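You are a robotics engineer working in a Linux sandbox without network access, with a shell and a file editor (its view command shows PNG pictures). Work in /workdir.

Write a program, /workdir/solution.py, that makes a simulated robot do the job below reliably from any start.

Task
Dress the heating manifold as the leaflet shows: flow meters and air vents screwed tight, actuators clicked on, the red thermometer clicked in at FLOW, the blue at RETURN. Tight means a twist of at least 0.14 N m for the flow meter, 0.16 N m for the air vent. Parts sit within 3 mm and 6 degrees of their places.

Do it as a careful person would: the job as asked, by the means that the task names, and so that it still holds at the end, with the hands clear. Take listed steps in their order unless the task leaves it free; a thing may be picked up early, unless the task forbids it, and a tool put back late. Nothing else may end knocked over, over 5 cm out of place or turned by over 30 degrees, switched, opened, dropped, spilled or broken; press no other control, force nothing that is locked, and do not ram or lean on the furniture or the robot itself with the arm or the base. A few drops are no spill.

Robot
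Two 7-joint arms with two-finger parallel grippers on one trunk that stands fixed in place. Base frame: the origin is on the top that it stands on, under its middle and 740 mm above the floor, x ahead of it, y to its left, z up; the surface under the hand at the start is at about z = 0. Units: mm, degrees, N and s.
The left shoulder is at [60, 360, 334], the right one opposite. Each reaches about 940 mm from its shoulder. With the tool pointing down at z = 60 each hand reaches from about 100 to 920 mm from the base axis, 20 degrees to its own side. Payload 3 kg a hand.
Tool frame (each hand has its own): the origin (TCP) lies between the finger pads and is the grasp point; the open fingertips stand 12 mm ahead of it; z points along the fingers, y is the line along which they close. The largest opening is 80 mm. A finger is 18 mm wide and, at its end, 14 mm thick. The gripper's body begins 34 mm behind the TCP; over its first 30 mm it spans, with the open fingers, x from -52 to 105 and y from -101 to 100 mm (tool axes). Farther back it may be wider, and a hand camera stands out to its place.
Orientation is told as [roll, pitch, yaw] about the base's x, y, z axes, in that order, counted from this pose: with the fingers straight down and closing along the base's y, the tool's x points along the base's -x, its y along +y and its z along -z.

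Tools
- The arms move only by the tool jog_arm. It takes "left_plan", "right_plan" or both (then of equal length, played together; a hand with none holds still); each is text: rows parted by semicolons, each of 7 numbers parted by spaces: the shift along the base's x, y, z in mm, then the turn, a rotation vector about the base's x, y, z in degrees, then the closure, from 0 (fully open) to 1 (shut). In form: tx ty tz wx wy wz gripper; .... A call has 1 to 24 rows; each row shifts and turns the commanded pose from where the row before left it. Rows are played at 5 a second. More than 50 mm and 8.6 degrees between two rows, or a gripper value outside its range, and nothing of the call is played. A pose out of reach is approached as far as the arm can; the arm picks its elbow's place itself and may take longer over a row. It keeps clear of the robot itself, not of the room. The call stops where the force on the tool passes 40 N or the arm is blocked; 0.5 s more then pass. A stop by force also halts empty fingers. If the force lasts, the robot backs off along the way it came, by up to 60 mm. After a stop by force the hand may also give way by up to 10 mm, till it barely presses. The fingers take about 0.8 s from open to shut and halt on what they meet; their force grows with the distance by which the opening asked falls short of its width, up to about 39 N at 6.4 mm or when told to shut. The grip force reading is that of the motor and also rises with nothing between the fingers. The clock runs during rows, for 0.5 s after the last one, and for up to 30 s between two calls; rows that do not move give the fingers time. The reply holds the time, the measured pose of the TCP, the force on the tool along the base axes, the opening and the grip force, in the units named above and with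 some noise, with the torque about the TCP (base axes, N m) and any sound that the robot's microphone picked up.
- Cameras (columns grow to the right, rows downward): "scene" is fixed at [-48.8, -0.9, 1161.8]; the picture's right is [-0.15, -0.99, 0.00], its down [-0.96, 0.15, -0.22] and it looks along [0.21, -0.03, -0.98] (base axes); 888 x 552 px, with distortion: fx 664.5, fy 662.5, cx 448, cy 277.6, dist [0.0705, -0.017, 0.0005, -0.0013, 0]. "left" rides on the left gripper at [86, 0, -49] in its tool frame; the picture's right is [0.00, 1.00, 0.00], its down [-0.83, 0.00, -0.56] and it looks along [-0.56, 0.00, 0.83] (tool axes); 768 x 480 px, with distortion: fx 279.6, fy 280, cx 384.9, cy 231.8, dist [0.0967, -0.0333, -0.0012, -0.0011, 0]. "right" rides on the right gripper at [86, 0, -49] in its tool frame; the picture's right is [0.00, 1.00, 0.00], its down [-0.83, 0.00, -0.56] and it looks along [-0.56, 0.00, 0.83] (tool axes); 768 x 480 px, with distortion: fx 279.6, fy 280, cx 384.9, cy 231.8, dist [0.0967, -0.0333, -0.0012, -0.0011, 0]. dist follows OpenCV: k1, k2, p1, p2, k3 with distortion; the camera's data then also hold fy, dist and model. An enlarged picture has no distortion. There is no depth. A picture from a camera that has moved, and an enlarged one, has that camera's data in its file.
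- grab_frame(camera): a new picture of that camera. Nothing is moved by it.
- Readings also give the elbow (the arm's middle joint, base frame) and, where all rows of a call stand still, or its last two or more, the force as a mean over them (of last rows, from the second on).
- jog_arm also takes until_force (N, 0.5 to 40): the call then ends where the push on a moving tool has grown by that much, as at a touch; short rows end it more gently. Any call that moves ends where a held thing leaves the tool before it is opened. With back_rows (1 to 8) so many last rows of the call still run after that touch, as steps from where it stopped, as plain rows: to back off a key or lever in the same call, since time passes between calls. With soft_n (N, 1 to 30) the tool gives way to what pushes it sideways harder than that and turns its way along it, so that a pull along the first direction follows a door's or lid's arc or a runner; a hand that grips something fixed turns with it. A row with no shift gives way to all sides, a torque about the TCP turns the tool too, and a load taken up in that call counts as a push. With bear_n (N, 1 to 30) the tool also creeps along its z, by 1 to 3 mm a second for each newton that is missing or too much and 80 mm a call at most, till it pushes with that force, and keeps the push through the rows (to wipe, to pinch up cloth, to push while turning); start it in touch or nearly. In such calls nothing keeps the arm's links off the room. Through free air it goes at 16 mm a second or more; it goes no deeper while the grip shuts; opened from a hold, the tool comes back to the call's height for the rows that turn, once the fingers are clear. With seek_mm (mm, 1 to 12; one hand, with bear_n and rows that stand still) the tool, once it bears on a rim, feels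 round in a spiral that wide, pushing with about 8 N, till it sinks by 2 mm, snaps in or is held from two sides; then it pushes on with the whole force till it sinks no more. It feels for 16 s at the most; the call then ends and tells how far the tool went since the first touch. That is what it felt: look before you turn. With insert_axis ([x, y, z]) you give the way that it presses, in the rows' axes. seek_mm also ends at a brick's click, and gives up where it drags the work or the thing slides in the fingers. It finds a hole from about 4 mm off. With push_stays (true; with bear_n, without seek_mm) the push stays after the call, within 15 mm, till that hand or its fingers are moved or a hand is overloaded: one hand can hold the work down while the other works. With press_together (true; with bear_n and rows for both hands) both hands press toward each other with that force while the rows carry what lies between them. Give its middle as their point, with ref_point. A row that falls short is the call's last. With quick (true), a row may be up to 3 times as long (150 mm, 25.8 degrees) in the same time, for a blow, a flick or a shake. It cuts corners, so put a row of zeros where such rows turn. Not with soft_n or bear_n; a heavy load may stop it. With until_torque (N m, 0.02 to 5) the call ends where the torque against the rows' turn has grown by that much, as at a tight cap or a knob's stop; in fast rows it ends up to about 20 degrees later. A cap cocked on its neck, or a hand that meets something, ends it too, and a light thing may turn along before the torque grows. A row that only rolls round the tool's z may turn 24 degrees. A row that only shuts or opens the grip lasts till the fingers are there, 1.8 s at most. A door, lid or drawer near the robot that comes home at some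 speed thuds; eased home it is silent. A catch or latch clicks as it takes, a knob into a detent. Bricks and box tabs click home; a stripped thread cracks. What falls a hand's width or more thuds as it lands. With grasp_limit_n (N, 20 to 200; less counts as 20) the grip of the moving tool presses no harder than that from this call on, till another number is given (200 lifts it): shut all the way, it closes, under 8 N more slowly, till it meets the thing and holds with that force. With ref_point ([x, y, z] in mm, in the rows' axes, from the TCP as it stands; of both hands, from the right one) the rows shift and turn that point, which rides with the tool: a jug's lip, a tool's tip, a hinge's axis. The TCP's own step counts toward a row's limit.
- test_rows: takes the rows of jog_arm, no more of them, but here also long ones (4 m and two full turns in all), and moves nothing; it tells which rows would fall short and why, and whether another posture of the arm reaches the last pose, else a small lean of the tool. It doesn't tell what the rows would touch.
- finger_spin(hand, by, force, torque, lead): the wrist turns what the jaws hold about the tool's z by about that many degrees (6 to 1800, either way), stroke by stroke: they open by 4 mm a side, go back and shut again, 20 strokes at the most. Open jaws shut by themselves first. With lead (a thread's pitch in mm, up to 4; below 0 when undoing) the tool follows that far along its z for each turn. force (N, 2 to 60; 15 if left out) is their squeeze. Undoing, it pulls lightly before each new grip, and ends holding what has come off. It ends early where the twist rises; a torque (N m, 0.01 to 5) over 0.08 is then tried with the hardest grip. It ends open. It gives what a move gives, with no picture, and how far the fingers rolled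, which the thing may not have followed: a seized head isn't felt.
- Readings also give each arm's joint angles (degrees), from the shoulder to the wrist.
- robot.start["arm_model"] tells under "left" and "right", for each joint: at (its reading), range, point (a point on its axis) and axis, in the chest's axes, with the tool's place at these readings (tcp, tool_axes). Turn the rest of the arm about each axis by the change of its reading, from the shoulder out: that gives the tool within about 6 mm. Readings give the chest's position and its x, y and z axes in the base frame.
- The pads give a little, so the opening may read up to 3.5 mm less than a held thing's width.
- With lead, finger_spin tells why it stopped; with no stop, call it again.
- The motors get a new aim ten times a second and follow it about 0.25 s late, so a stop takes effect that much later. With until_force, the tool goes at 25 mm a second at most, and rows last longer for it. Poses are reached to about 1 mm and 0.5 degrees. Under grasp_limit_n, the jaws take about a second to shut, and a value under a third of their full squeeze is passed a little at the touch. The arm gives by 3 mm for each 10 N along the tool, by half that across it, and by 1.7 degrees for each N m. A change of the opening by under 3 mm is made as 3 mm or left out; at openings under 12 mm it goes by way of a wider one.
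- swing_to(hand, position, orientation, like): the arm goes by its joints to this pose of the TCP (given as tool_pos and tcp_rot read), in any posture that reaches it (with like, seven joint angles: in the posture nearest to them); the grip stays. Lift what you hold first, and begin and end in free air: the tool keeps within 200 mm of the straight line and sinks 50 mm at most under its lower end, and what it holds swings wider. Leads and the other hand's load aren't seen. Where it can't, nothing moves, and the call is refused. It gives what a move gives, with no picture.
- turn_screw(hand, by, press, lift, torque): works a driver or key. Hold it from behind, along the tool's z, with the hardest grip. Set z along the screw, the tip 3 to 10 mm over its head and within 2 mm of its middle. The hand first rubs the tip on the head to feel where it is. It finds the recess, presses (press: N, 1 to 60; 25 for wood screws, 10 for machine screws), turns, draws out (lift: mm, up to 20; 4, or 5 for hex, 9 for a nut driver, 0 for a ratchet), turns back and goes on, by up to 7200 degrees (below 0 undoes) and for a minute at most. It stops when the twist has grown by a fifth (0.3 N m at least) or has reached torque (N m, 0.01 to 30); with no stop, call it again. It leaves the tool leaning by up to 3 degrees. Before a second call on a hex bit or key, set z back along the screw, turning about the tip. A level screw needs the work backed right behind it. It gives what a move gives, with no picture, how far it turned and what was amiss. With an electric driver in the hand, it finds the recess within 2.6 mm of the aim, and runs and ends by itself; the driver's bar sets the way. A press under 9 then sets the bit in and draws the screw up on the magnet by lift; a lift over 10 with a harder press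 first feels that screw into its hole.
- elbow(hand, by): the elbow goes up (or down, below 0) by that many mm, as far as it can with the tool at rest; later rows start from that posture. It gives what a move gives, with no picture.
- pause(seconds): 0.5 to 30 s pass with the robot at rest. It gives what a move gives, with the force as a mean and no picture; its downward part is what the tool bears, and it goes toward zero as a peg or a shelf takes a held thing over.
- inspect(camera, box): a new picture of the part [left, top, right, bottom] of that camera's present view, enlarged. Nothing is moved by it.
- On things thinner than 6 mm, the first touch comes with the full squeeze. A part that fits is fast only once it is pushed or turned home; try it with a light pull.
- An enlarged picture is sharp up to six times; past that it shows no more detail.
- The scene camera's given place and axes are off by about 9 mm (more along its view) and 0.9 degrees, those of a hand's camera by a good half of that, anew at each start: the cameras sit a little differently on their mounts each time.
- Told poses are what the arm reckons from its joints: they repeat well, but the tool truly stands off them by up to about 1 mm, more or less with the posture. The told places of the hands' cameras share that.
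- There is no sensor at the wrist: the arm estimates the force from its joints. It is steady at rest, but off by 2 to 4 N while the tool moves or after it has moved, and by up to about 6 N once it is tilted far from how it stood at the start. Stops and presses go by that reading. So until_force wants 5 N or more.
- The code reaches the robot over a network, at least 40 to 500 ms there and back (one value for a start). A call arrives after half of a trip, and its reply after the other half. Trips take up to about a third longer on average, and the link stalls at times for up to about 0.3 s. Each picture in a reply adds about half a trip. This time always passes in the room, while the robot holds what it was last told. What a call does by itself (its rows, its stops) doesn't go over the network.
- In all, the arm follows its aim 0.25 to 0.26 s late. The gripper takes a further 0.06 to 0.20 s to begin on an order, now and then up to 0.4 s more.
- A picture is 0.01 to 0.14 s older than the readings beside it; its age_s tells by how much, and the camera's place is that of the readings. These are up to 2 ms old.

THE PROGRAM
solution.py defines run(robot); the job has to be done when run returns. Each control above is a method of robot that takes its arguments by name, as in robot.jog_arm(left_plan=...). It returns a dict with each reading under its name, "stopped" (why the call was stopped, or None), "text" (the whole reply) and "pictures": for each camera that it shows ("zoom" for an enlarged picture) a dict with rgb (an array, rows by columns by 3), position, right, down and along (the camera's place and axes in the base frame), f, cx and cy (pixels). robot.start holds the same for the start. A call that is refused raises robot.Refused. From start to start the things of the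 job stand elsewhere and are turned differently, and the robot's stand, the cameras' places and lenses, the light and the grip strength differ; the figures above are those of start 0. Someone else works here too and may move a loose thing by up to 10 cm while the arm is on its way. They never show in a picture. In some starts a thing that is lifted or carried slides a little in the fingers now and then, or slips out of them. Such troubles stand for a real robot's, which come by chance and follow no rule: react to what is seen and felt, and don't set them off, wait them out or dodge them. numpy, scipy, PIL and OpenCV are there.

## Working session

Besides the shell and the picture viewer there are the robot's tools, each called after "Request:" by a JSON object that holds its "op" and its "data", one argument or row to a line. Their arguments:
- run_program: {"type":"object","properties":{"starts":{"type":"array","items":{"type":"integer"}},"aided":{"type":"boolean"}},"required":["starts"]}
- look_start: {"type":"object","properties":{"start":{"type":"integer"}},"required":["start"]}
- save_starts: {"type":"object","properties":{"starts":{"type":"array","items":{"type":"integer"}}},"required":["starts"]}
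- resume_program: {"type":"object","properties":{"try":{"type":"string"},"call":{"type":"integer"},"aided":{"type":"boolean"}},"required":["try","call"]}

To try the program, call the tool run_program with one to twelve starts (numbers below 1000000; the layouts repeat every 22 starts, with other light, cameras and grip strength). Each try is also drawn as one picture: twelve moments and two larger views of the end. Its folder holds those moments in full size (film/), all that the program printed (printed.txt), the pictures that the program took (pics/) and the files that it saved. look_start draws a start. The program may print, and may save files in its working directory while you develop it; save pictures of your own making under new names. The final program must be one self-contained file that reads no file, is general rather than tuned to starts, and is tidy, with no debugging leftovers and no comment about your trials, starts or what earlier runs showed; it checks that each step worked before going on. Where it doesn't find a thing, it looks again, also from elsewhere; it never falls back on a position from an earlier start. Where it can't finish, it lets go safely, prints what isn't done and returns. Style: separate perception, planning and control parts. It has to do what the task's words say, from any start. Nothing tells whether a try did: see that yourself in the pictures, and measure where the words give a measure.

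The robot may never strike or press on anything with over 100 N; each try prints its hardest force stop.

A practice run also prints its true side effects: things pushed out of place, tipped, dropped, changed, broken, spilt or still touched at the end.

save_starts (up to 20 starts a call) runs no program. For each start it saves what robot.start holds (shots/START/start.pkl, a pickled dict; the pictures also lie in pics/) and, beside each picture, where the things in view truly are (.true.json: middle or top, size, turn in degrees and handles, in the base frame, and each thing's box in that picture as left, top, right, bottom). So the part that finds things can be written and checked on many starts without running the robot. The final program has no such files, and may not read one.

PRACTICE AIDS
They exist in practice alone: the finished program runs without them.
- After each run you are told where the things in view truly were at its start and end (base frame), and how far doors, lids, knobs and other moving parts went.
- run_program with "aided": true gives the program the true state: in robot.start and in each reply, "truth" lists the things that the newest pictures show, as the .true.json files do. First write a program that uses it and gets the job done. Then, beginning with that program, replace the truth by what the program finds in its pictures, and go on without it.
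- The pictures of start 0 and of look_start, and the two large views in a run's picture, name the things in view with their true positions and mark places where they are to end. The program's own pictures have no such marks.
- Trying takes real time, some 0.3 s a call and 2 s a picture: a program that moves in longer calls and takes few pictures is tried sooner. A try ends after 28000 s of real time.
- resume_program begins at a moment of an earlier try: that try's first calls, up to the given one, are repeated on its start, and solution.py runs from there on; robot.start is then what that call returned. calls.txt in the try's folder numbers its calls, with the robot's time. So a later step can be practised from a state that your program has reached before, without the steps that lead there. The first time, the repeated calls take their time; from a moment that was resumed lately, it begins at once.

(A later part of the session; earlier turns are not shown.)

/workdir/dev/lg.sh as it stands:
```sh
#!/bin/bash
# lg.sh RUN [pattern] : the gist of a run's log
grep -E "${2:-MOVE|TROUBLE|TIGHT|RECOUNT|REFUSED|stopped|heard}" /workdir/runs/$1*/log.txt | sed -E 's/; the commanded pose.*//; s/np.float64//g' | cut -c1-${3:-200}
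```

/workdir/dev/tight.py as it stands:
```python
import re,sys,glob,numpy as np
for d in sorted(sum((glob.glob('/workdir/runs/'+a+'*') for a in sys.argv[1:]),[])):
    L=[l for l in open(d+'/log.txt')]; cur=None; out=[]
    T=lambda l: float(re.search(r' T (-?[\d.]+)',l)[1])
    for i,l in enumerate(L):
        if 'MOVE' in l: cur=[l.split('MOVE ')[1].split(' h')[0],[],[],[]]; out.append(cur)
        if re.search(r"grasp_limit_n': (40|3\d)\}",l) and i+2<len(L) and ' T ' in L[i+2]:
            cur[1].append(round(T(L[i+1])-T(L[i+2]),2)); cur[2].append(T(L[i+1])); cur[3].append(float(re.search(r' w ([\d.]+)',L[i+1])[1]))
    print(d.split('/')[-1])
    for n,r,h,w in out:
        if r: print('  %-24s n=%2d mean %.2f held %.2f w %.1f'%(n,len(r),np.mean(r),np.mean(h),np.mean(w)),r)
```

```bash
cd /workdir; python3 dev/tight.py 039; dev/lg.sh 039_start44 "MOVE|TROUBLE|RECOUNT|stopped \(|heard|locate_held|locate_guide|locate_fitted" 210 | grep -v "was refused" | head -120
```

```text
039_start44
  flow meter 1 right       n= 3 mean 0.31 held 0.36 w 22.9 [0.28, 0.27, 0.38]
  flow meter 2 right       n= 3 mean 0.23 held 0.32 w 22.6 [0.21, 0.27, 0.22]
  flow meter 3 right       n= 3 mean 0.26 held 0.33 w 22.7 [0.17, 0.36, 0.26]
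  flow meter 4 right       n= 3 mean 0.22 held 0.37 w 22.8 [0.05, 0.43, 0.19]
  air vent at FLOW right   n= 3 mean 0.23 held 0.20 w 31.3 [0.02, 0.35, 0.33]
039_start46
  flow meter 1 right       n= 3 mean 0.16 held 0.24 w 22.7 [0.2, 0.17, 0.12]
  flow meter 2 left        n= 3 mean 0.27 held 0.22 w 22.9 [0.31, 0.31, 0.18]
  flow meter 3 left        n= 3 mean 0.22 held 0.18 w 23.0 [0.22, 0.2, 0.24]
  flow meter 4 left        n= 3 mean 0.19 held 0.13 w 23.0 [0.15, 0.17, 0.24]
  air vent at FLOW left    n= 3 mean 0.34 held 0.27 w 31.5 [0.4, 0.27, 0.35]
  air vent at RETURN left  n= 3 mean 0.36 held 0.31 w 31.2 [0.32, 0.39, 0.36]
039_start47
  flow meter 1 left        n= 3 mean 0.21 held 0.38 w 23.0 [0.21, 0.22, 0.21]
  flow meter 2 right       n= 3 mean 0.28 held 0.37 w 23.0 [0.27, 0.3, 0.26]
  flow meter 3 right       n= 3 mean 0.19 held 0.27 w 23.0 [0.21, 0.18, 0.18]
  flow meter 4 left        n= 3 mean 0.30 held 0.45 w 23.0 [0.31, 0.27, 0.31]
  air vent at FLOW left    n= 3 mean 0.36 held 0.62 w 31.4 [0.39, 0.37, 0.33]
  air vent at RETURN left  n= 3 mean 0.46 held 0.64 w 31.2 [0.5, 0.45, 0.42]
039_start50
  flow meter 1 left        n= 3 mean 0.29 held 0.17 w 23.1 [0.43, 0.28, 0.15]
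  flow meter 2 left        n= 3 mean 0.20 held 0.08 w 23.1 [0.15, 0.25, 0.21]
  flow meter 3 left        n= 3 mean 0.28 held 0.20 w 23.1 [0.31, 0.26, 0.26]
  flow meter 4 left        n= 3 mean 0.18 held 0.03 w 22.7 [0.19, 0.17, 0.19]
  air vent at FLOW left    n= 3 mean 0.33 held 0.18 w 31.2 [0.29, 0.37, 0.32]
  air vent at RETURN left  n= 3 mean 0.44 held 0.27 w 31.5 [0.44, 0.32, 0.55]
039_start51
  flow meter 1 left        n= 3 mean 0.24 held 0.25 w 23.1 [0.22, 0.25, 0.24]
  flow meter 2 right       n= 3 mean 0.20 held 0.34 w 22.6 [0.19, 0.2, 0.21]
  flow meter 3 right       n= 3 mean 0.32 held 0.52 w 23.0 [0.3, 0.35, 0.32]
  flow meter 4 left        n= 3 mean 0.27 held 0.34 w 23.0 [0.27, 0.3, 0.25]
  air vent at FLOW right   n= 3 mean 0.45 held 0.61 w 31.4 [0.45, 0.43, 0.46]
  air vent at RETURN left  n= 3 mean 0.30 held 0.32 w 30.9 [0.35, 0.34, 0.2]
[50] RECOUNT gone [] new 20 missing [] cpu 62
[50] MOVE flow meter ^ right h42 t72 s0 r0 [328.5 299.8  11. ] tilt 97 -> [330. 300.  28.] cost 0.5 0.5 cpu 64
[66]   locate_held d=[-1.3  0.9 -0.6] ang=[0.1 0.5 0.2] s=0.86
[71] MOVE flow meter 1 right h44 t0 s0 r0 [329.9 299.9  28. ] tilt 0 -> [374.1 -15.3  94.5] cost 0.1 0.1 cpu 66
[87]   locate_held d=[ 0.1  0.8 -0.4] ang=[ 0.2  0.4 -0. ] s=0.83
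[88]   locate_guide d=[0.3 0.6 0. ]
[121]   locate_fitted flow meter d=[-0.3 -0.3 -0. ] ang=0.4 s=0.85
[121] MOVE flow meter ^ left h42 t72 s0 r0 [454.6 182.8  11. ] tilt 97 -> [480. 300.  28.] cost 0.9 0.4 cpu 67
[138]   locate_held d=[ 6.2  0.  -6.3] ang=[-0.1  0.6 -0.3] s=0.85
[143] MOVE flow meter 2 left h44 t0 s0 r0 [480.3 299.6  28. ] tilt 0 -> [374.3 -65.3  94.5] cost 0.1 0.0 cpu 69
[159]   locate_held d=[ 1.  -1.1 -5.4] ang=[-0.7 -0.4  0. ] s=0.82
[160]   locate_guide d=[-0.1 -1.1  0. ]
[166]   locate_held d=[-1.2 -0.1  2.7] ang=[-0.4  0.4 -0. ] s=0.81
[167]   locate_guide d=[0. 0. 0.]
[174]   locate_held d=[0.1 0.1 1. ] ang=[-0.2  0.6 -0. ] s=0.86
[175]   locate_guide d=[ 0.  -0.4  0. ]
[180] TROUBLE the flow meter 2 does not go on
[194] RECOUNT gone [] new [] missing [] cpu 72
[194] MOVE flow meter 2 left h44 t0 s0 r0 [480.3 296.3  28. ] tilt 0 -> [374.3 -65.3  94.5] cost 0.1 0.0 cpu 72
[208]   locate_held d=[ 0.9 -1.5 -4.9] ang=[-0.5 -0.2  0. ] s=0.81
[209]   locate_guide d=[-0.2 -1.2  0. ]
[215]   locate_held d=[0.1 0.3 4. ] ang=[-0.2  0.9 -0. ] s=0.83
[216]   locate_guide d=[0. 0. 0.]
[222]   locate_held d=[-1.1  0.3  8.2] ang=[-0.8  0.1  0. ] s=0.77
[223]   locate_guide d=[0. 0. 0.]
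[229] TROUBLE the flow meter 2 does not go on
[230] TROUBLE the flow meter slipped out of the fingers
[234]   locate_fitted flow meter d=[0.9 0.7 7.1] ang=1.4 s=0.89
[240] RECOUNT gone [] new [] missing [] cpu 75
[240] MOVE flow meter 2 left h44 t0 s0 r0 [374.1 -65.9 101.6] tilt 1 -> [374.3 -65.3  94.5] cost 0.0 0.0 cpu 75
[244]   locate_fitted flow meter d=[0.1 0.3 0.9] ang=1.1 s=0.87
[261]   locate_held d=[-2.3 -1.4 -0. ] ang=[-0.5  1.6  0. ] s=0.78
[262]   locate_guide d=[-0.3 -0.8  0. ]
[268]   locate_held d=[-0.1  0.4  9.6] ang=[-0.5  0.8  0. ] s=0.84
[269]   locate_guide d=[0. 0. 0.]
[276]   locate_held d=[0.2 0.5 5.8] ang=[-0.3 -0.3  0. ] s=0.81
[277]   locate_guide d=[-0.2 -1.   0. ]
[282] TROUBLE the flow meter slipped out of the fingers
[286]   locate_fitted flow meter d=[1.  0.6 7.7] ang=1.2 s=0.90
[292] RECOUNT gone [] new [] missing [] cpu 79
[292] MOVE flow meter 2 left h44 t0 s0 r0 [374.3 -65.9 102.2] tilt 1 -> [374.3 -65.3  94.5] cost 0.0 -0.0 cpu 79
[296]   locate_fitted flow meter d=[0.1 0.4 0.5] ang=1.0 s=0.85
[313]   locate_held d=[ 0.3 -1.3  1.6] ang=[-0.9  1.8 -0. ] s=0.78
[314]   locate_guide d=[ 0.4 -1.4  0. ]
[320]   locate_held d=[-0.1  0.1  6.1] ang=[-0.3  0.5  0. ] s=0.75
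[321]   locate_guide d=[0. 0. 0.]
[326] TROUBLE the flow meter slipped out of the fingers
[330]   locate_fitted flow meter d=[0.9 1.  7.8] ang=1.1 s=0.87
[337] RECOUNT gone [] new [] missing [] cpu 81
[337] MOVE flow meter 2 right h44 t0 s0 r0 [374.3 -65.7 102.3] tilt 1 -> [374.3 -65.3  94.5] cost 0.0 0.1 cpu 81
[343]   locate_fitted flow meter d=[-0.1  0.6 -0.9] ang=1.2 s=0.86
[356]   locate_held d=[1.2 1.1 1.8] ang=[-0.2  0.  -0. ] s=0.83
[357]   locate_guide d=[0.1 0.6 0. ]
[390]   locate_fitted flow meter d=[ 0.  -0.3  0. ] ang=0.3 s=0.85
[390] MOVE flow meter ~ right h11 t90 s0 r0 [213.5 209.6  11. ] tilt 97 -> [280. 300.  11.] cost 0.5 0.3 cpu 85
[407] MOVE flow meter ^ right h42 t72 s0 r0 [280.3 302.6  11. ] tilt 97 -> [280. 300.  28.] cost 0.3 0.5 cpu 87
[419]   locate_held d=[-0.3  0.9 -1.3] ang=[0.1 0.2 0.2] s=0.82
[424] MOVE flow meter 3 right h44 t0 s0 r0 [279.6 300.1  28. ] tilt 0 -> [ 374.4 -115.3   94.5] cost 0.2 0.0 cpu 88
[441]   locate_held d=[ 0.4  0.8 -0.4] ang=[ 0.1  0.2 -0. ] s=0.81
[442]   locate_guide d=[0.2 0.5 0. ]
[475]   locate_fitted flow meter d=[-0.1 -0.2 -0.1] ang=0.3 s=0.87
[475] MOVE flow meter ~ right h46 t-70 s-20 r0 [351.5 126.1  11. ] tilt 97 -> [330. 250.  11.] cost 0.2 0.3 cpu 90
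[492] MOVE flow meter ^ right h42 t72 s0 r0 [330.3 251.3  11. ] tilt 97 -> [280. 300.  28.] cost 0.3 0.5 cpu 92
[504]   locate_held d=[ 0.1  0.9 -0.7] ang=[-0.   0.3 -0.1] s=0.84
[509] MOVE flow meter 4 right h44 t0 s0 r0 [280.  300.1  28. ] tilt 0 -> [ 374.5 -165.3   94.5] cost 0.2 0.0 cpu 93
[526]   locate_held d=[ 0.6  0.9 -1. ] ang=[ 0.   0.4 -0. ] s=0.81
[527]   locate_guide d=[0.  0.7 0. ]
[560]   locate_fitted flow meter d=[ 0.1 -0.3  0. ] ang=0.3 s=0.85
[560] MOVE air vent at FLOW left h37 t0 s0 r0 [ 489.8 -188.6   27. ] tilt 0 -> [ 374.7 -230.3   93.5] cost 0.2 0.1 cpu 95
[573] * swing_to l  t=1416 [ 462.5 -201.5  117. ] F [ 0.4 -1.9 -0.2] w 0.0 q7 41.0 T -0.2 stopped (left hand): the held thing left the tool
[573] TROUBLE the air vent slipped out of the fingers
[581] RECOUNT gone [] new [('air vent', [465.0, -202.0, 27.0], 0)] missing [] cpu 97
[581] MOVE air vent at FLOW left h37 t0 s0 r0 [ 465.3 -201.8   27. ] tilt 0 -> [ 374.7 -230.3   93.5] cost 0.2 0.1 cpu 97
[593]   locate_held d=[ 3.3 -0.7 -5.6] ang=[-0.5  1.  -0. ] s=0.65
[594]   locate_guide d=[-1.6 -0.6  0. ]
[600]   locate_held d=[ 0.3 -0.2  0.4] ang=[-0.6  1.1  0. ] s=0.60
[601]   locate_guide d=[0. 0. 0.]
[607]   locate_held d=[ 0.4  0.1 -0.3] ang=[-0.2  1.3 -0. ] s=0.57
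[608]   locate_guide d=[0. 0. 0.]
[613] TROUBLE the air vent at FLOW does not go on
[615] * swing_to l  t=1491 [ 372.9 -232.1  112.2] F [ 0.4 -1.9 -1.8] w 31.3 q7 -83.0 T -0.14 stopped (left hand): the force on the tool passed its limit at 48 N (the readings are from after the stop)
[615] TROUBLE the left arm stopped on its way
[616] * swing_to l  t=1492 [ 379.4 -228.8  116.5] F [-0.1 -1.   0.2] w 31.0 q7 -100.1 T -0.13 stopped (left hand): the force on the tool passed its limit at 40 N (the readings are from after the stop)
[616] TROUBLE the left arm stopped on its way
[617] * swing_to l  t=1494 [ 378.7 -228.9  118.9] F [ 1.1 -2.1 -1. ] w 30.9 q7 -99.9 T -0.14 stopped (left hand): the force on the tool passed its limit at 45 N (the readings are from after the stop)
[617] TROUBLE the left arm stopped on its way
[617] TROUBLE the left arm finds no free way
[618] * swing_to l  t=1495 [ 378.5 -229.2  122.9] F [ 1.1 -0.8 -1.1] w 30.6 q7 -99.6 T -0.14 stopped (left hand): the force on the tool passed its limit at 40 N (the readings are from after the stop)
[618] TROUBLE the left arm stopped on its way
[619] * swing_to l  t=1496 [ 383.6 -228.7  131.9] F [-0.6  3.7 12.8] w 8.7 q7 -109.0 T -0.27 stopped (left hand): the force on the tool passed its limit at 40 N (the readings are from after the stop)
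[619] TROUBLE the air vent slipped out of the fingers
[623]   locate_fitted air vent d=[0.6 0.8 7.2] ang=2.0 s=0.86
[626] RECOUNT gone [('adapter ring', [293.0, -321.0, 6.0], 0)] new [('adapter ring', [317.0, -199.0, 26.0], 90)] missing [] cpu 101
[626] MOVE air vent at FLOW left h37 t0 s0 r0 [ 374.3 -230.6  100.7] tilt 2 -> [ 374.7 -230.3   93.5] cost 0.1 0.1 cpu 102
[630]   locate_fitted air vent d=[ 0.6 -0.4  1.2] ang=1.8 s=0.85
[646]   locate_held d=[ 0.3 -0.9 -1.3] ang=[-0.8 -1.  -0. ] s=0.63
[647]   locate_guide d=[-1.7 -0.5  0. ]
[653]   locate_held d=[-0.2  0.1  4.5] ang=[-0.5  1.5 -0. ] s=0.65
[654]   locate_guide d=[-1.7 -0.6  0. ]
[660]   locate_held d=[-0.5 -0.1  7.9] ang=[-0.5  1.6 -0. ] s=0.60
[661]   locate_guide d=[0. 0. 0.]
[667] TROUBLE the air vent slipped out of the fingers
[672]   locate_fitted air vent d=[0.6 0.9 7.5] ang=1.9 s=0.86
[679] RECOUNT gone [] new [] missing [] cpu 105
[679] MOVE air vent at FLOW left h37 t0 s0 r0 [ 374.3 -230.5  101. ] tilt 2 -> [ 374.7 -230.3   93.5] cost 0.1 0.0 cpu 105
[683]   locate_fitted air vent d=[ 0.6 -0.6  0.9] ang=1.7 s=0.85
[691] TROUBLE the air vent is stuck
[696] RECOUNT gone [] new [] missing [] cpu 106
[696] MOVE air vent at FLOW left h37 t0 s0 r0 [ 375.  -230.7  101.9] tilt 2 -> [ 374.7 -230.3   93.5] cost 0.0 0.0 cpu 106
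[700]   locate_fitted air vent d=[-0.2  1.1  0.4] ang=1.5 s=0.86
[708] TROUBLE the air vent is stuck
[713] RECOUNT gone [] new [] missing [] cpu 107
[713] MOVE air vent at FLOW left h37 t0 s0 r0 [ 374.9 -230.2  102.3] tilt 2 -> [ 374.7 -230.3   93.5] cost 0.1 0.1 cpu 107
[717]   locate_fitted air vent d=[-1.1  0.7 -0. ] ang=1.3 s=0.86
[725] TROUBLE the air vent is stuck
[731] RECOUNT gone [] new [] missing [] cpu 108
[731] MOVE air vent at FLOW left h37 t0 s0 r0 [ 374.4 -229.8  102.3] tilt 1 -> [ 374.7 -230.3   93.5] cost 0.2 0.2 cpu 108
[735]   locate_fitted air vent d=[ 0.1 -0.1 -0.8] ang=1.3 s=0.81
[751]   locate_held d=[ 1.2  0.1 -2. ] ang=[-1.6  0.7  0. ] s=0.60
[752]   locate_guide d=[-1.6  2.   0. ]
```

```bash
cd /workdir && ls && wc -l src/*.py && cat src/00_head.py && cat src/75_handling.py
```

```text
__pycache__
dev
pics
runs
shots
solution.py
src
start0
v
   177 src/00_head.py
   225 src/10_shapes.py
   247 src/20_view.py
   175 src/30_find.py
    81 src/40_chain.py
   220 src/45_world.py
   482 src/50_plan.py
   187 src/60_arm.py
   147 src/70_crew.py
   292 src/75_handling.py
    83 src/80_job.py
  2316 total
"""Dresses a floor heating manifold with two arms, in the order of its leaflet.

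Sections: geometry, what the things look like, perception, planning, control, the job.
Lengths are in mm and angles in degrees, in the robot's base frame unless a name says otherwise.
"""
import copy
import itertools
import re
from dataclasses import dataclass, replace
from functools import cache, cached_property

import cv2
import numpy as np
from scipy.optimize import least_squares
from scipy.spatial.transform import Rotation

# ======================================================================================
# Geometry
# ======================================================================================

EX, EY, UP = np.eye(3)
HANDS = ("left", "right")
TOOL_DOWN = np.diag([-1.0, 1.0, -1.0])


def unit(v):
    v = np.asarray(v, float)
    return v / np.maximum(np.linalg.norm(v, axis=-1, keepdims=True), 1e-12)


def turn(vector):
    """Rotation matrix of a rotation vector."""
    return cv2.Rodrigues(np.radians(np.asarray(vector, float)))[0]


def turns(axis, angles):
    """Rotation matrices about one axis, one for each angle."""
    cross, angles = np.cross(np.eye(3), axis), np.radians(angles)[:, None, None]
    return np.eye(3) + np.sin(angles) * cross + (1 - np.cos(angles)) * (cross @ cross)


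def angle_about(axis, a, b):
    """The angle by which a has to turn about an axis to face the way of b."""
    return np.degrees(np.arctan2(np.cross(a, b) @ axis, np.sum(a * b, -1) - (a @ axis) * (b @ axis)))


def turn_vector(matrix):
    return np.degrees(Rotation.from_matrix(matrix).as_rotvec())


def angle_between(a, b):
    return float(np.degrees(np.arccos(np.clip(unit(a) @ unit(b), -1, 1))))


def turn_onto(a, b):
    """The shortest rotation that takes direction a to direction b."""
    return turn(unit(np.cross(a, b)) * angle_between(a, b))


def direction(heading, tilt=90.0):
    """Unit vector that leans by tilt from the vertical toward heading."""
    h, t = np.radians([heading, tilt])
    return np.array([np.sin(t) * np.cos(h), np.sin(t) * np.sin(h), np.cos(t)])


def heading_of(v):
    return float(np.degrees(np.arctan2(v[1], v[0])))


def ramp(x, low, high):
    """0 at low, 1 at high and linear between them."""
    return np.clip((x - low) / (high - low), 0, 1)


def grid(*axes):
    """All combinations of the given values, one to a row."""
    return np.stack(np.meshgrid(*axes, indexing="ij"), -1).reshape(-1, len(axes)).astype(float)


def span(half, step):
    return np.linspace(-half, half, 2 * int(np.ceil(half / step)) + 1)


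class Pose:
    """A rigid placement. The z axis of a part runs from its foot to its top."""

    def __init__(self, p, R=np.eye(3)):
        self.p, self.R = np.array(p, float), np.array(R, float)

    @classmethod
    def along(cls, p, axis):
        side = unit(np.cross(EY if abs(axis[1]) < 0.9 else EX, axis))
        return cls(p, np.column_stack([side, np.cross(axis, side), axis]))

    @property
    def axis(self):
        return self.R[:, 2]

    def at(self, height):
        return self.p + height * self.axis

    def __call__(self, points):
        return np.asarray(points, float) @ self.R.T + self.p

    def local(self, points):
        return (np.asarray(points, float) - self.p) @ self.R

    def __mul__(self, other):
        return Pose(self(other.p), self.R @ other.R)

    def inverse(self):
        return Pose(-self.p @ self.R, self.R.T)

    def shifted(self, by):
        return Pose(self.p + by, self.R)

    def turned(self, R, about):
        return Pose(about + R @ (self.p - about), R @ self.R)

    def offset_to(self, other):
        """The shift and the rotation vector that lead to another pose."""
        return np.r_[other.p - self.p, turn_vector(other.R @ self.R.T)]

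    def is_near(self, other, distance, angle):
        return np.linalg.norm(other.p - self.p) < distance and np.linalg.norm(self.offset_to(other)[3:]) < angle


class Solid:
    """A box, or a cylinder round its z axis, given by its middle and its half sizes."""

    def __init__(self, pose, half, cylinder=False):
        self.pose, self.half, self.cylinder = pose, np.array(half, float), cylinder

    @classmethod
    def box(cls, x, y, z):
        low, high = np.transpose([x, y, z])
        return cls(Pose((low + high) / 2), (high - low) / 2)

    @classmethod
    def rod(cls, a, b, radius):
        a, b = np.array(a, float), np.array(b, float)
        return cls(Pose.along((a + b) / 2, unit(b - a)), [radius, radius, np.linalg.norm(b - a) / 2], True)

    def moved(self, pose):
        return Solid(pose * self.pose, self.half, self.cylinder)

    def distance(self, points):
        """How far each point lies outside; negative inside."""
        x, y, z = np.abs(self.pose.local(points)).T
        if self.cylinder:
            over = np.array([np.hypot(x, y) - self.half[0], z - self.half[2]])
        else:
            over = np.array([x, y, z]) - self.half[:, None]
        return np.sqrt(np.sum(np.maximum(over, 0) ** 2, 0)) + np.minimum(over.max(0), 0)

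    def surface(self, spacing):
        points = grid(*(span(half, spacing) for half in self.half))
        scale = np.abs(points) / self.half
        if self.cylinder:
            points[:, :2] = unit(points[:, :2]) * self.half[0] * scale[:, :2].max(1, keepdims=True)
        return self.pose(points[scale.max(1) > 0.999])

    def first_hit(self, origin, rays):
        """How far along each ray the solid begins; infinite where the ray misses it."""
        start, rays = self.pose.local(origin), rays @ self.pose.R + 1e-9
        ends = (np.array([-self.half, self.half])[:, None] - start) / rays
        enter, leave = ends.min(0), ends.max(0)
        if self.cylinder:
            flat = np.sum(rays[:, :2] ** 2, 1)
            middle = -(rays[:, :2] @ start[:2]) / flat
            chord = middle ** 2 + (self.half[0] ** 2 - start[:2] @ start[:2]) / flat
            chord = np.sign(chord) * np.sqrt(np.abs(chord))
            enter[:, :2], leave[:, :2] = (middle - chord)[:, None], (middle + chord)[:, None]
        enter, leave = enter.max(1), leave.min(1)
        return np.where((enter < leave) & (leave > 0), enter, np.inf)


class Handling:
    """One move of one part, each step of it checked by sight or by feel."""

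    PITCH = 1.5
    # Screwed parts: the grip on their widest brass, its squeeze, and the twist in N m from which they are tight.
    TIGHTENING = {METER: (Grip(24, 25), 40, 0.14), VENT: (Grip(32, 37), 31, 0.16)}
    CLICKING = (ACTUATOR, *DIALS)

    def __init__(self, crew, move):
        self.crew, self.world, self.move = crew, crew.world, move
        self.arm, self.part, self.kind = crew.arms[move.side], move.part, move.part.kind
        self.stop, self.pick = move.pick, move.pick.tool

    def run(self):
        move, part = self.move, self.part
        if isinstance(move.grip, Hook):
            self._drag()
        elif part.perched and move.seat and self.kind in self.TIGHTENING and part.pose.p[2] < move.seat.pose.p[2] + 2:
            self._reach_for_part()
            self._finish(move.seat, self._as_seen(move.seat.pose), 0.0)
        else:
            self._take()
            self._approach(move.put)
            if move.seat:
                self._fit(move.seat)
            else:
                self._put_down(move.goal)

    def recover(self):
        """After trouble: frees the hand, puts back what it holds and looks for what has moved or fallen."""
        arm, seat, place = self.arm, self.move.seat, self.arm.pose.p
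        if arm.opening == 0 and not arm.load:
            arm.open(self.stop.opening)
        if np.linalg.norm((place - self.stop.tool.p)[:2]) < 90 and place[2] < self.stop.hover.p[2] - 3:
            self._rise()
        if arm.load:
            self._approach(self.move.pick)
            self._lower(self.pick, 10)
            self._let_go(self.part.pose)
            place = self.pick.p
        elif seat and self.part not in self.world.parts and np.linalg.norm((place - seat.pose.p)[:2]) < 50:
            self._approach(self.move.put)
            self._see_on_seat(seat, self._as_seen(seat.pose), fastened=False)
        if not self.part.seated:
            self.crew.search_near(arm, place)

    def _close_up(self, shape, pose, screens=()):
        radius = np.hypot(shape.radius, shape.height / 2) + 12
        around = [solid for part in self.world.parts if np.linalg.norm((part.pose.p - pose.p)[:2]) > 8
                  for solid in part.solids]
        return self.arm.close_up(pose.at(shape.height / 2), radius, [*self.crew.screens(self.arm), *around, *screens])

    def _as_seen(self, pose):
        """A pose on the manifold as this arm and its camera have it."""
        return self.arm.manifold.pose * self.world.manifold.pose.inverse() * pose

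    def _approach(self, stop):
        self.stop = stop
        self.crew.travel(self.arm, stop.joints)
        self.arm.settle(stop.hover)

    def _rise(self):
        aim = self.arm.aim
        self.arm.line(Pose([*aim.p[:2], self.stop.hover.p[2]], aim.R))

    def _lower(self, target, force):
        """Goes down to a pose, unless something is in the way; returns how far short of it the tool stays."""
        reply = self.arm.line(target, until_force=force)
        if "out of reach" in reply["text"] and not reply["stopped"] and not self.arm.pose.is_near(target, 2.5, 2):
            raise OutOfReach(f"the {self.arm.side} arm does not get down to its place")
        return self.arm.pose.p[2] - target.p[2]

    def _see_part(self):
        """Measures where the part rests under the hand; tells whether it is there."""
        part, world, view = self.part, self.world, self._close_up(self.kind, self.part.pose)
        if part.perched:
            pose, score = locate_fitted(view, self.kind, part.pose)
        else:
            pose, score = locate_resting([view], self.kind, part.pose, world.manifold)
            if score < SURE:
                for rival, _, lie in find_parts([view], world.manifold, [self.kind], part.middle, (24, 24),
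                                                world.things([part]))[:1]:
                    if rival > score + 0.1:
                        pose, score = locate_resting([view], self.kind, lie, world.manifold)
        if score > LIKELY:
            part.pose = pose
        return score > LIKELY

    def _reach_for_part(self):
        """Brings the open hand over the part, and aims it anew by what it sees there."""
        arm, part, stop = self.arm, self.part, self.move.pick
        self.crew.take_turn(arm)
        arm.open(stop.opening)
        self._approach(stop)
        planned = Part(self.kind, part.pose)
        if not self._see_part():
            self.crew.doubt(part)
            raise Trouble(f"the {self.kind.name} is not where it was expected")
        if angle_between(planned.pose.axis, part.pose.axis) > 20 or np.linalg.norm(part.middle - planned.middle) > 10:
            raise Trouble(f"the {self.kind.name} lies otherwise than expected")
        swing = np.eye(3) if abs(part.pose.axis[2]) > 0.95 else turn_onto(planned.pose.axis, part.pose.axis)
        self.pick = stop.tool.turned(swing, planned.middle).shifted(part.middle - planned.middle)
        arm.settle(self.pick.shifted((stop.rise - 8) * UP))

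    def _drag(self):
        """Sinks a fingertip into the part as far as it goes, eases off and draws the part along."""
        arm, part = self.arm, self.part
        shift = self.move.goal.p - part.pose.p
        self._reach_for_part()
        if self._lower(self.pick.shifted(-2 * UP), 8) > 5:
            raise Trouble(f"the finger does not get into the {self.kind.name}")
        arm.line(arm.pose.shifted(1.5 * UP))
        start, part.pose, self.stop = part.middle, part.pose.shifted(shift), self.move.put
        arm.line(arm.aim.shifted(shift), until_force=20)
        self._rise()
        self._look_after()
        if any(np.linalg.norm(left.middle - start) < np.linalg.norm(shift) / 2 for left in self.world.loose(self.kind)):
            raise Trouble(f"the {self.kind.name} did not follow the finger")

    def _look_after(self):
        """Looks for the part where it has just been left."""
        if not self._see_part():
            self.world.parts.remove(self.part)
            self.crew.search_near(self.arm, self.part.middle)

    def _take(self):
        arm, part, grip = self.arm, self.part, self.move.grip
        self._reach_for_part()
        if self._lower(self.pick, 14) > 2.5:
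            raise Trouble(f"the fingers met something on their way to the {self.kind.name}")
        if part.perched:
            self._loosen()
        arm.grip()
        self.world.parts.remove(part)
        if not grip.width - 5 < arm.width < grip.straddle + 3:
            raise Trouble(f"the fingers did not close on the {self.kind.name}")
        arm.load = Load(part, self.move.held, arm.width)
        self._rise()

    def _loosen(self):
        """Frees a part that is perched on its seat, with no more than a light pull."""
        arm = self.arm
        if self.kind in self.TIGHTENING:
            arm.make_room_to_roll(90)
            for _ in range(3):
                if arm.spin(-1800, force=40, lead=-self.PITCH):
                    break
        arm.grip()
        if self._lower(arm.aim.shifted(8 * UP), 10) < -2:
            raise Trouble(f"the {self.kind.name} is stuck")

    def _see_load(self):
        """Measures how the part sits in the fingers."""
        arm, tool = self.arm, self.arm.pose
        expected = tool * arm.load.held
        pose, score = locate_held(self._close_up(self.kind, expected), self.kind, expected, tool)
        if score < LIKELY:
            raise Trouble(f"the {self.kind.name} does not sit in the fingers as it should")
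        arm.load.held = tool.inverse() * pose

    def _tool_for(self, goal, share=1.0):
        """The pose of the tool that has the load at a goal and takes out a share of its lean; None if it has no room."""
        tool = self.stop.tool
        pose = tool * self.arm.load.held
        righting = turn(share * turn_vector(turn_onto(pose.axis, goal.axis)))
        tool = tool.turned(righting, pose.p).shifted(goal.p - pose.p)
        hand = tool(hand_points(round(self.arm.width + 4)))
        return tool if min(hand[:, 2].min(), Obstacles(self.world.things()).gap(hand)) > -2 else None

    def _let_go(self, pose):
        self.part.pose = pose
        self.world.parts.append(self.part)
        self.arm.open(self.stop.opening)
        self._rise()

    def _put_down(self, goal):
        tool, release = self.stop.tool, self.move.grip.release
        if not release:
            self._see_load()
            tool = self._tool_for(goal) or self._tool_for(goal, 0.5) or self._tool_for(goal, 0) or tool
        self.arm.settle(tool.shifted(25 * UP))
        if self._lower(tool.shifted(-0.5 * UP), 12) > 15:
            raise Trouble(f"something is in the way of putting the {self.kind.name} down")
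        spot = self.world.manifold.ground(self.kind.middle(goal))
        self.part.perched = False
        self._let_go(self.kind.resting(spot, heading_of(goal.axis), self.kind.settled(release)))
        self._look_after()

    def _see_seat(self, seat):
        """The seat's pose as the camera sees it past the load."""
        arm, base = self.arm, self._as_seen(seat.base)
        view = self._close_up(seat.guide, base, [solid.moved(arm.pose * arm.load.held) for solid in self.kind.solids])
        return self._as_seen(seat.pose).shifted(locate_guide(view, seat.guide, base))

    def _height_over(self, pose):
        return (self.arm.pose * self.arm.load.held).p[2] - pose.p[2]

    def _insert(self, seat, pose):
        """Brings the part over or into its guide; tells whether it passed the rim."""
        arm, tool = self.arm, self._tool_for(pose.shifted(seat.drop * UP))
        if tool is None:
            raise Trouble(f"the {self.kind.name} has slid too far in the fingers")
        above = tool.shifted((seat.mouth - seat.drop + 6) * UP)
        if self._lower(above, 16) > 5:
            return False
        arm.settle(above)
        if seat.drop:
            return self._lower(tool, 16) < 3
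        arm.push(8, 14)
        if self._height_over(pose) > seat.mouth - 2.5:
            arm.push(10, seek_mm=4)
        return self._height_over(pose) < seat.mouth - 2.5

    def _click(self):
        """Presses the part home; tells whether it snapped in."""
        for force in (16, 24, 30, 30):
            if "snap" not in self.arm.link.heard:
                self.arm.push(force)
        return "snap" in self.arm.link.heard

    def _embrace(self, grip, foot):
        """Puts the open fingers squarely round a part that stands on its thread."""
        arm = self.arm
        arm.open(grip.width + 10)
        tool = Pose(foot + grip.height * UP, turn_onto(arm.aim.axis, -UP) @ arm.aim.R)
        arm.settle(tool.shifted(max(0.0, arm.aim.p[2] - tool.p[2]) * UP))
        self._lower(tool, 10)

    def _run_down(self, pose, height):
        """Spins the part down its thread from a height, until the twist rises."""
        arm = self.arm
        self._embrace(self.move.grip, pose.at(height))
        arm.make_room_to_roll(90)
        if height > 1:
            arm.spin(360 * (height - 0.7) / self.PITCH, force=15, lead=self.PITCH)
        for _ in range(4):
            if arm.spin(480, force=15, lead=self.PITCH, torque=0.25):
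                break

    def _tighten(self, pose):
        """Goes on by short strokes, with the fingers across the bar, until the twist that they leave standing
        is that of a tight part; tells whether it came to that. The twist is read against that of the open hand."""
        arm, (grip, squeeze, tight), twists = self.arm, self.TIGHTENING[self.kind], []
        across = angle_about(-UP, arm.aim.R[:, 1], pose.R[:, 0]) % 180
        half = arm.make_room_to_roll(25, np.array([across - 180, across]))
        self._embrace(grip, pose.p)
        while len(twists) < 16:
            arm.roll(-2 * half if twists else -half)
            arm.grip(squeeze)
            arm.wrench(2 * half)
            held = arm.twist
            arm.open(grip.width + 10)
            twists.append(held - arm.twist)
            if len(twists) >= 3 and np.mean(twists[-3:]) >= tight and min(twists[-2:]) > tight / 2:
                return True
        return False

    def _see_on_seat(self, seat, pose, fastened):
        """Notes whether the part is on its seat, and whether it is home there."""
        part = self.part
        seen, score = locate_fitted(self._close_up(self.kind, pose), self.kind, pose)
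        self.world.parts = [known for known in self.world.parts if known is not part]
        if score > LIKELY:
            part.seated = seen.p[2] - pose.p[2] < 2 and (fastened or self.kind in (COLLAR, RING))
            part.pose, part.perched = seat.pose if part.seated else seen, not part.seated
            self.world.parts.append(part)

    def _fit(self, seat):
        arm = self.arm
        for _ in range(3):
            self._see_load()
            pose = self._see_seat(seat)
            arm.link.heard = ""
            if self._insert(seat, pose) and (self.kind not in self.CLICKING or self._click()):
                break
            self._rise()
        else:
            raise Trouble(f"the {seat.name} does not go on")
        self._finish(seat, pose, self._height_over(pose))

    def _finish(self, seat, pose, height):
        """Screws the part down from a height if it has a thread, lets go of it and looks whether it is home."""
        if self.kind in self.TIGHTENING:
            self._run_down(pose, height)
            if not self._tighten(pose):
                print(f"The fingers slip on the {seat.name} before it is felt to be tight.")
        self._let_go(seat.pose)
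        self._see_on_seat(seat, pose, fastened=True)
        if not self.part.seated:
            raise Trouble(f"the {seat.name} is not seen home on its place")
```

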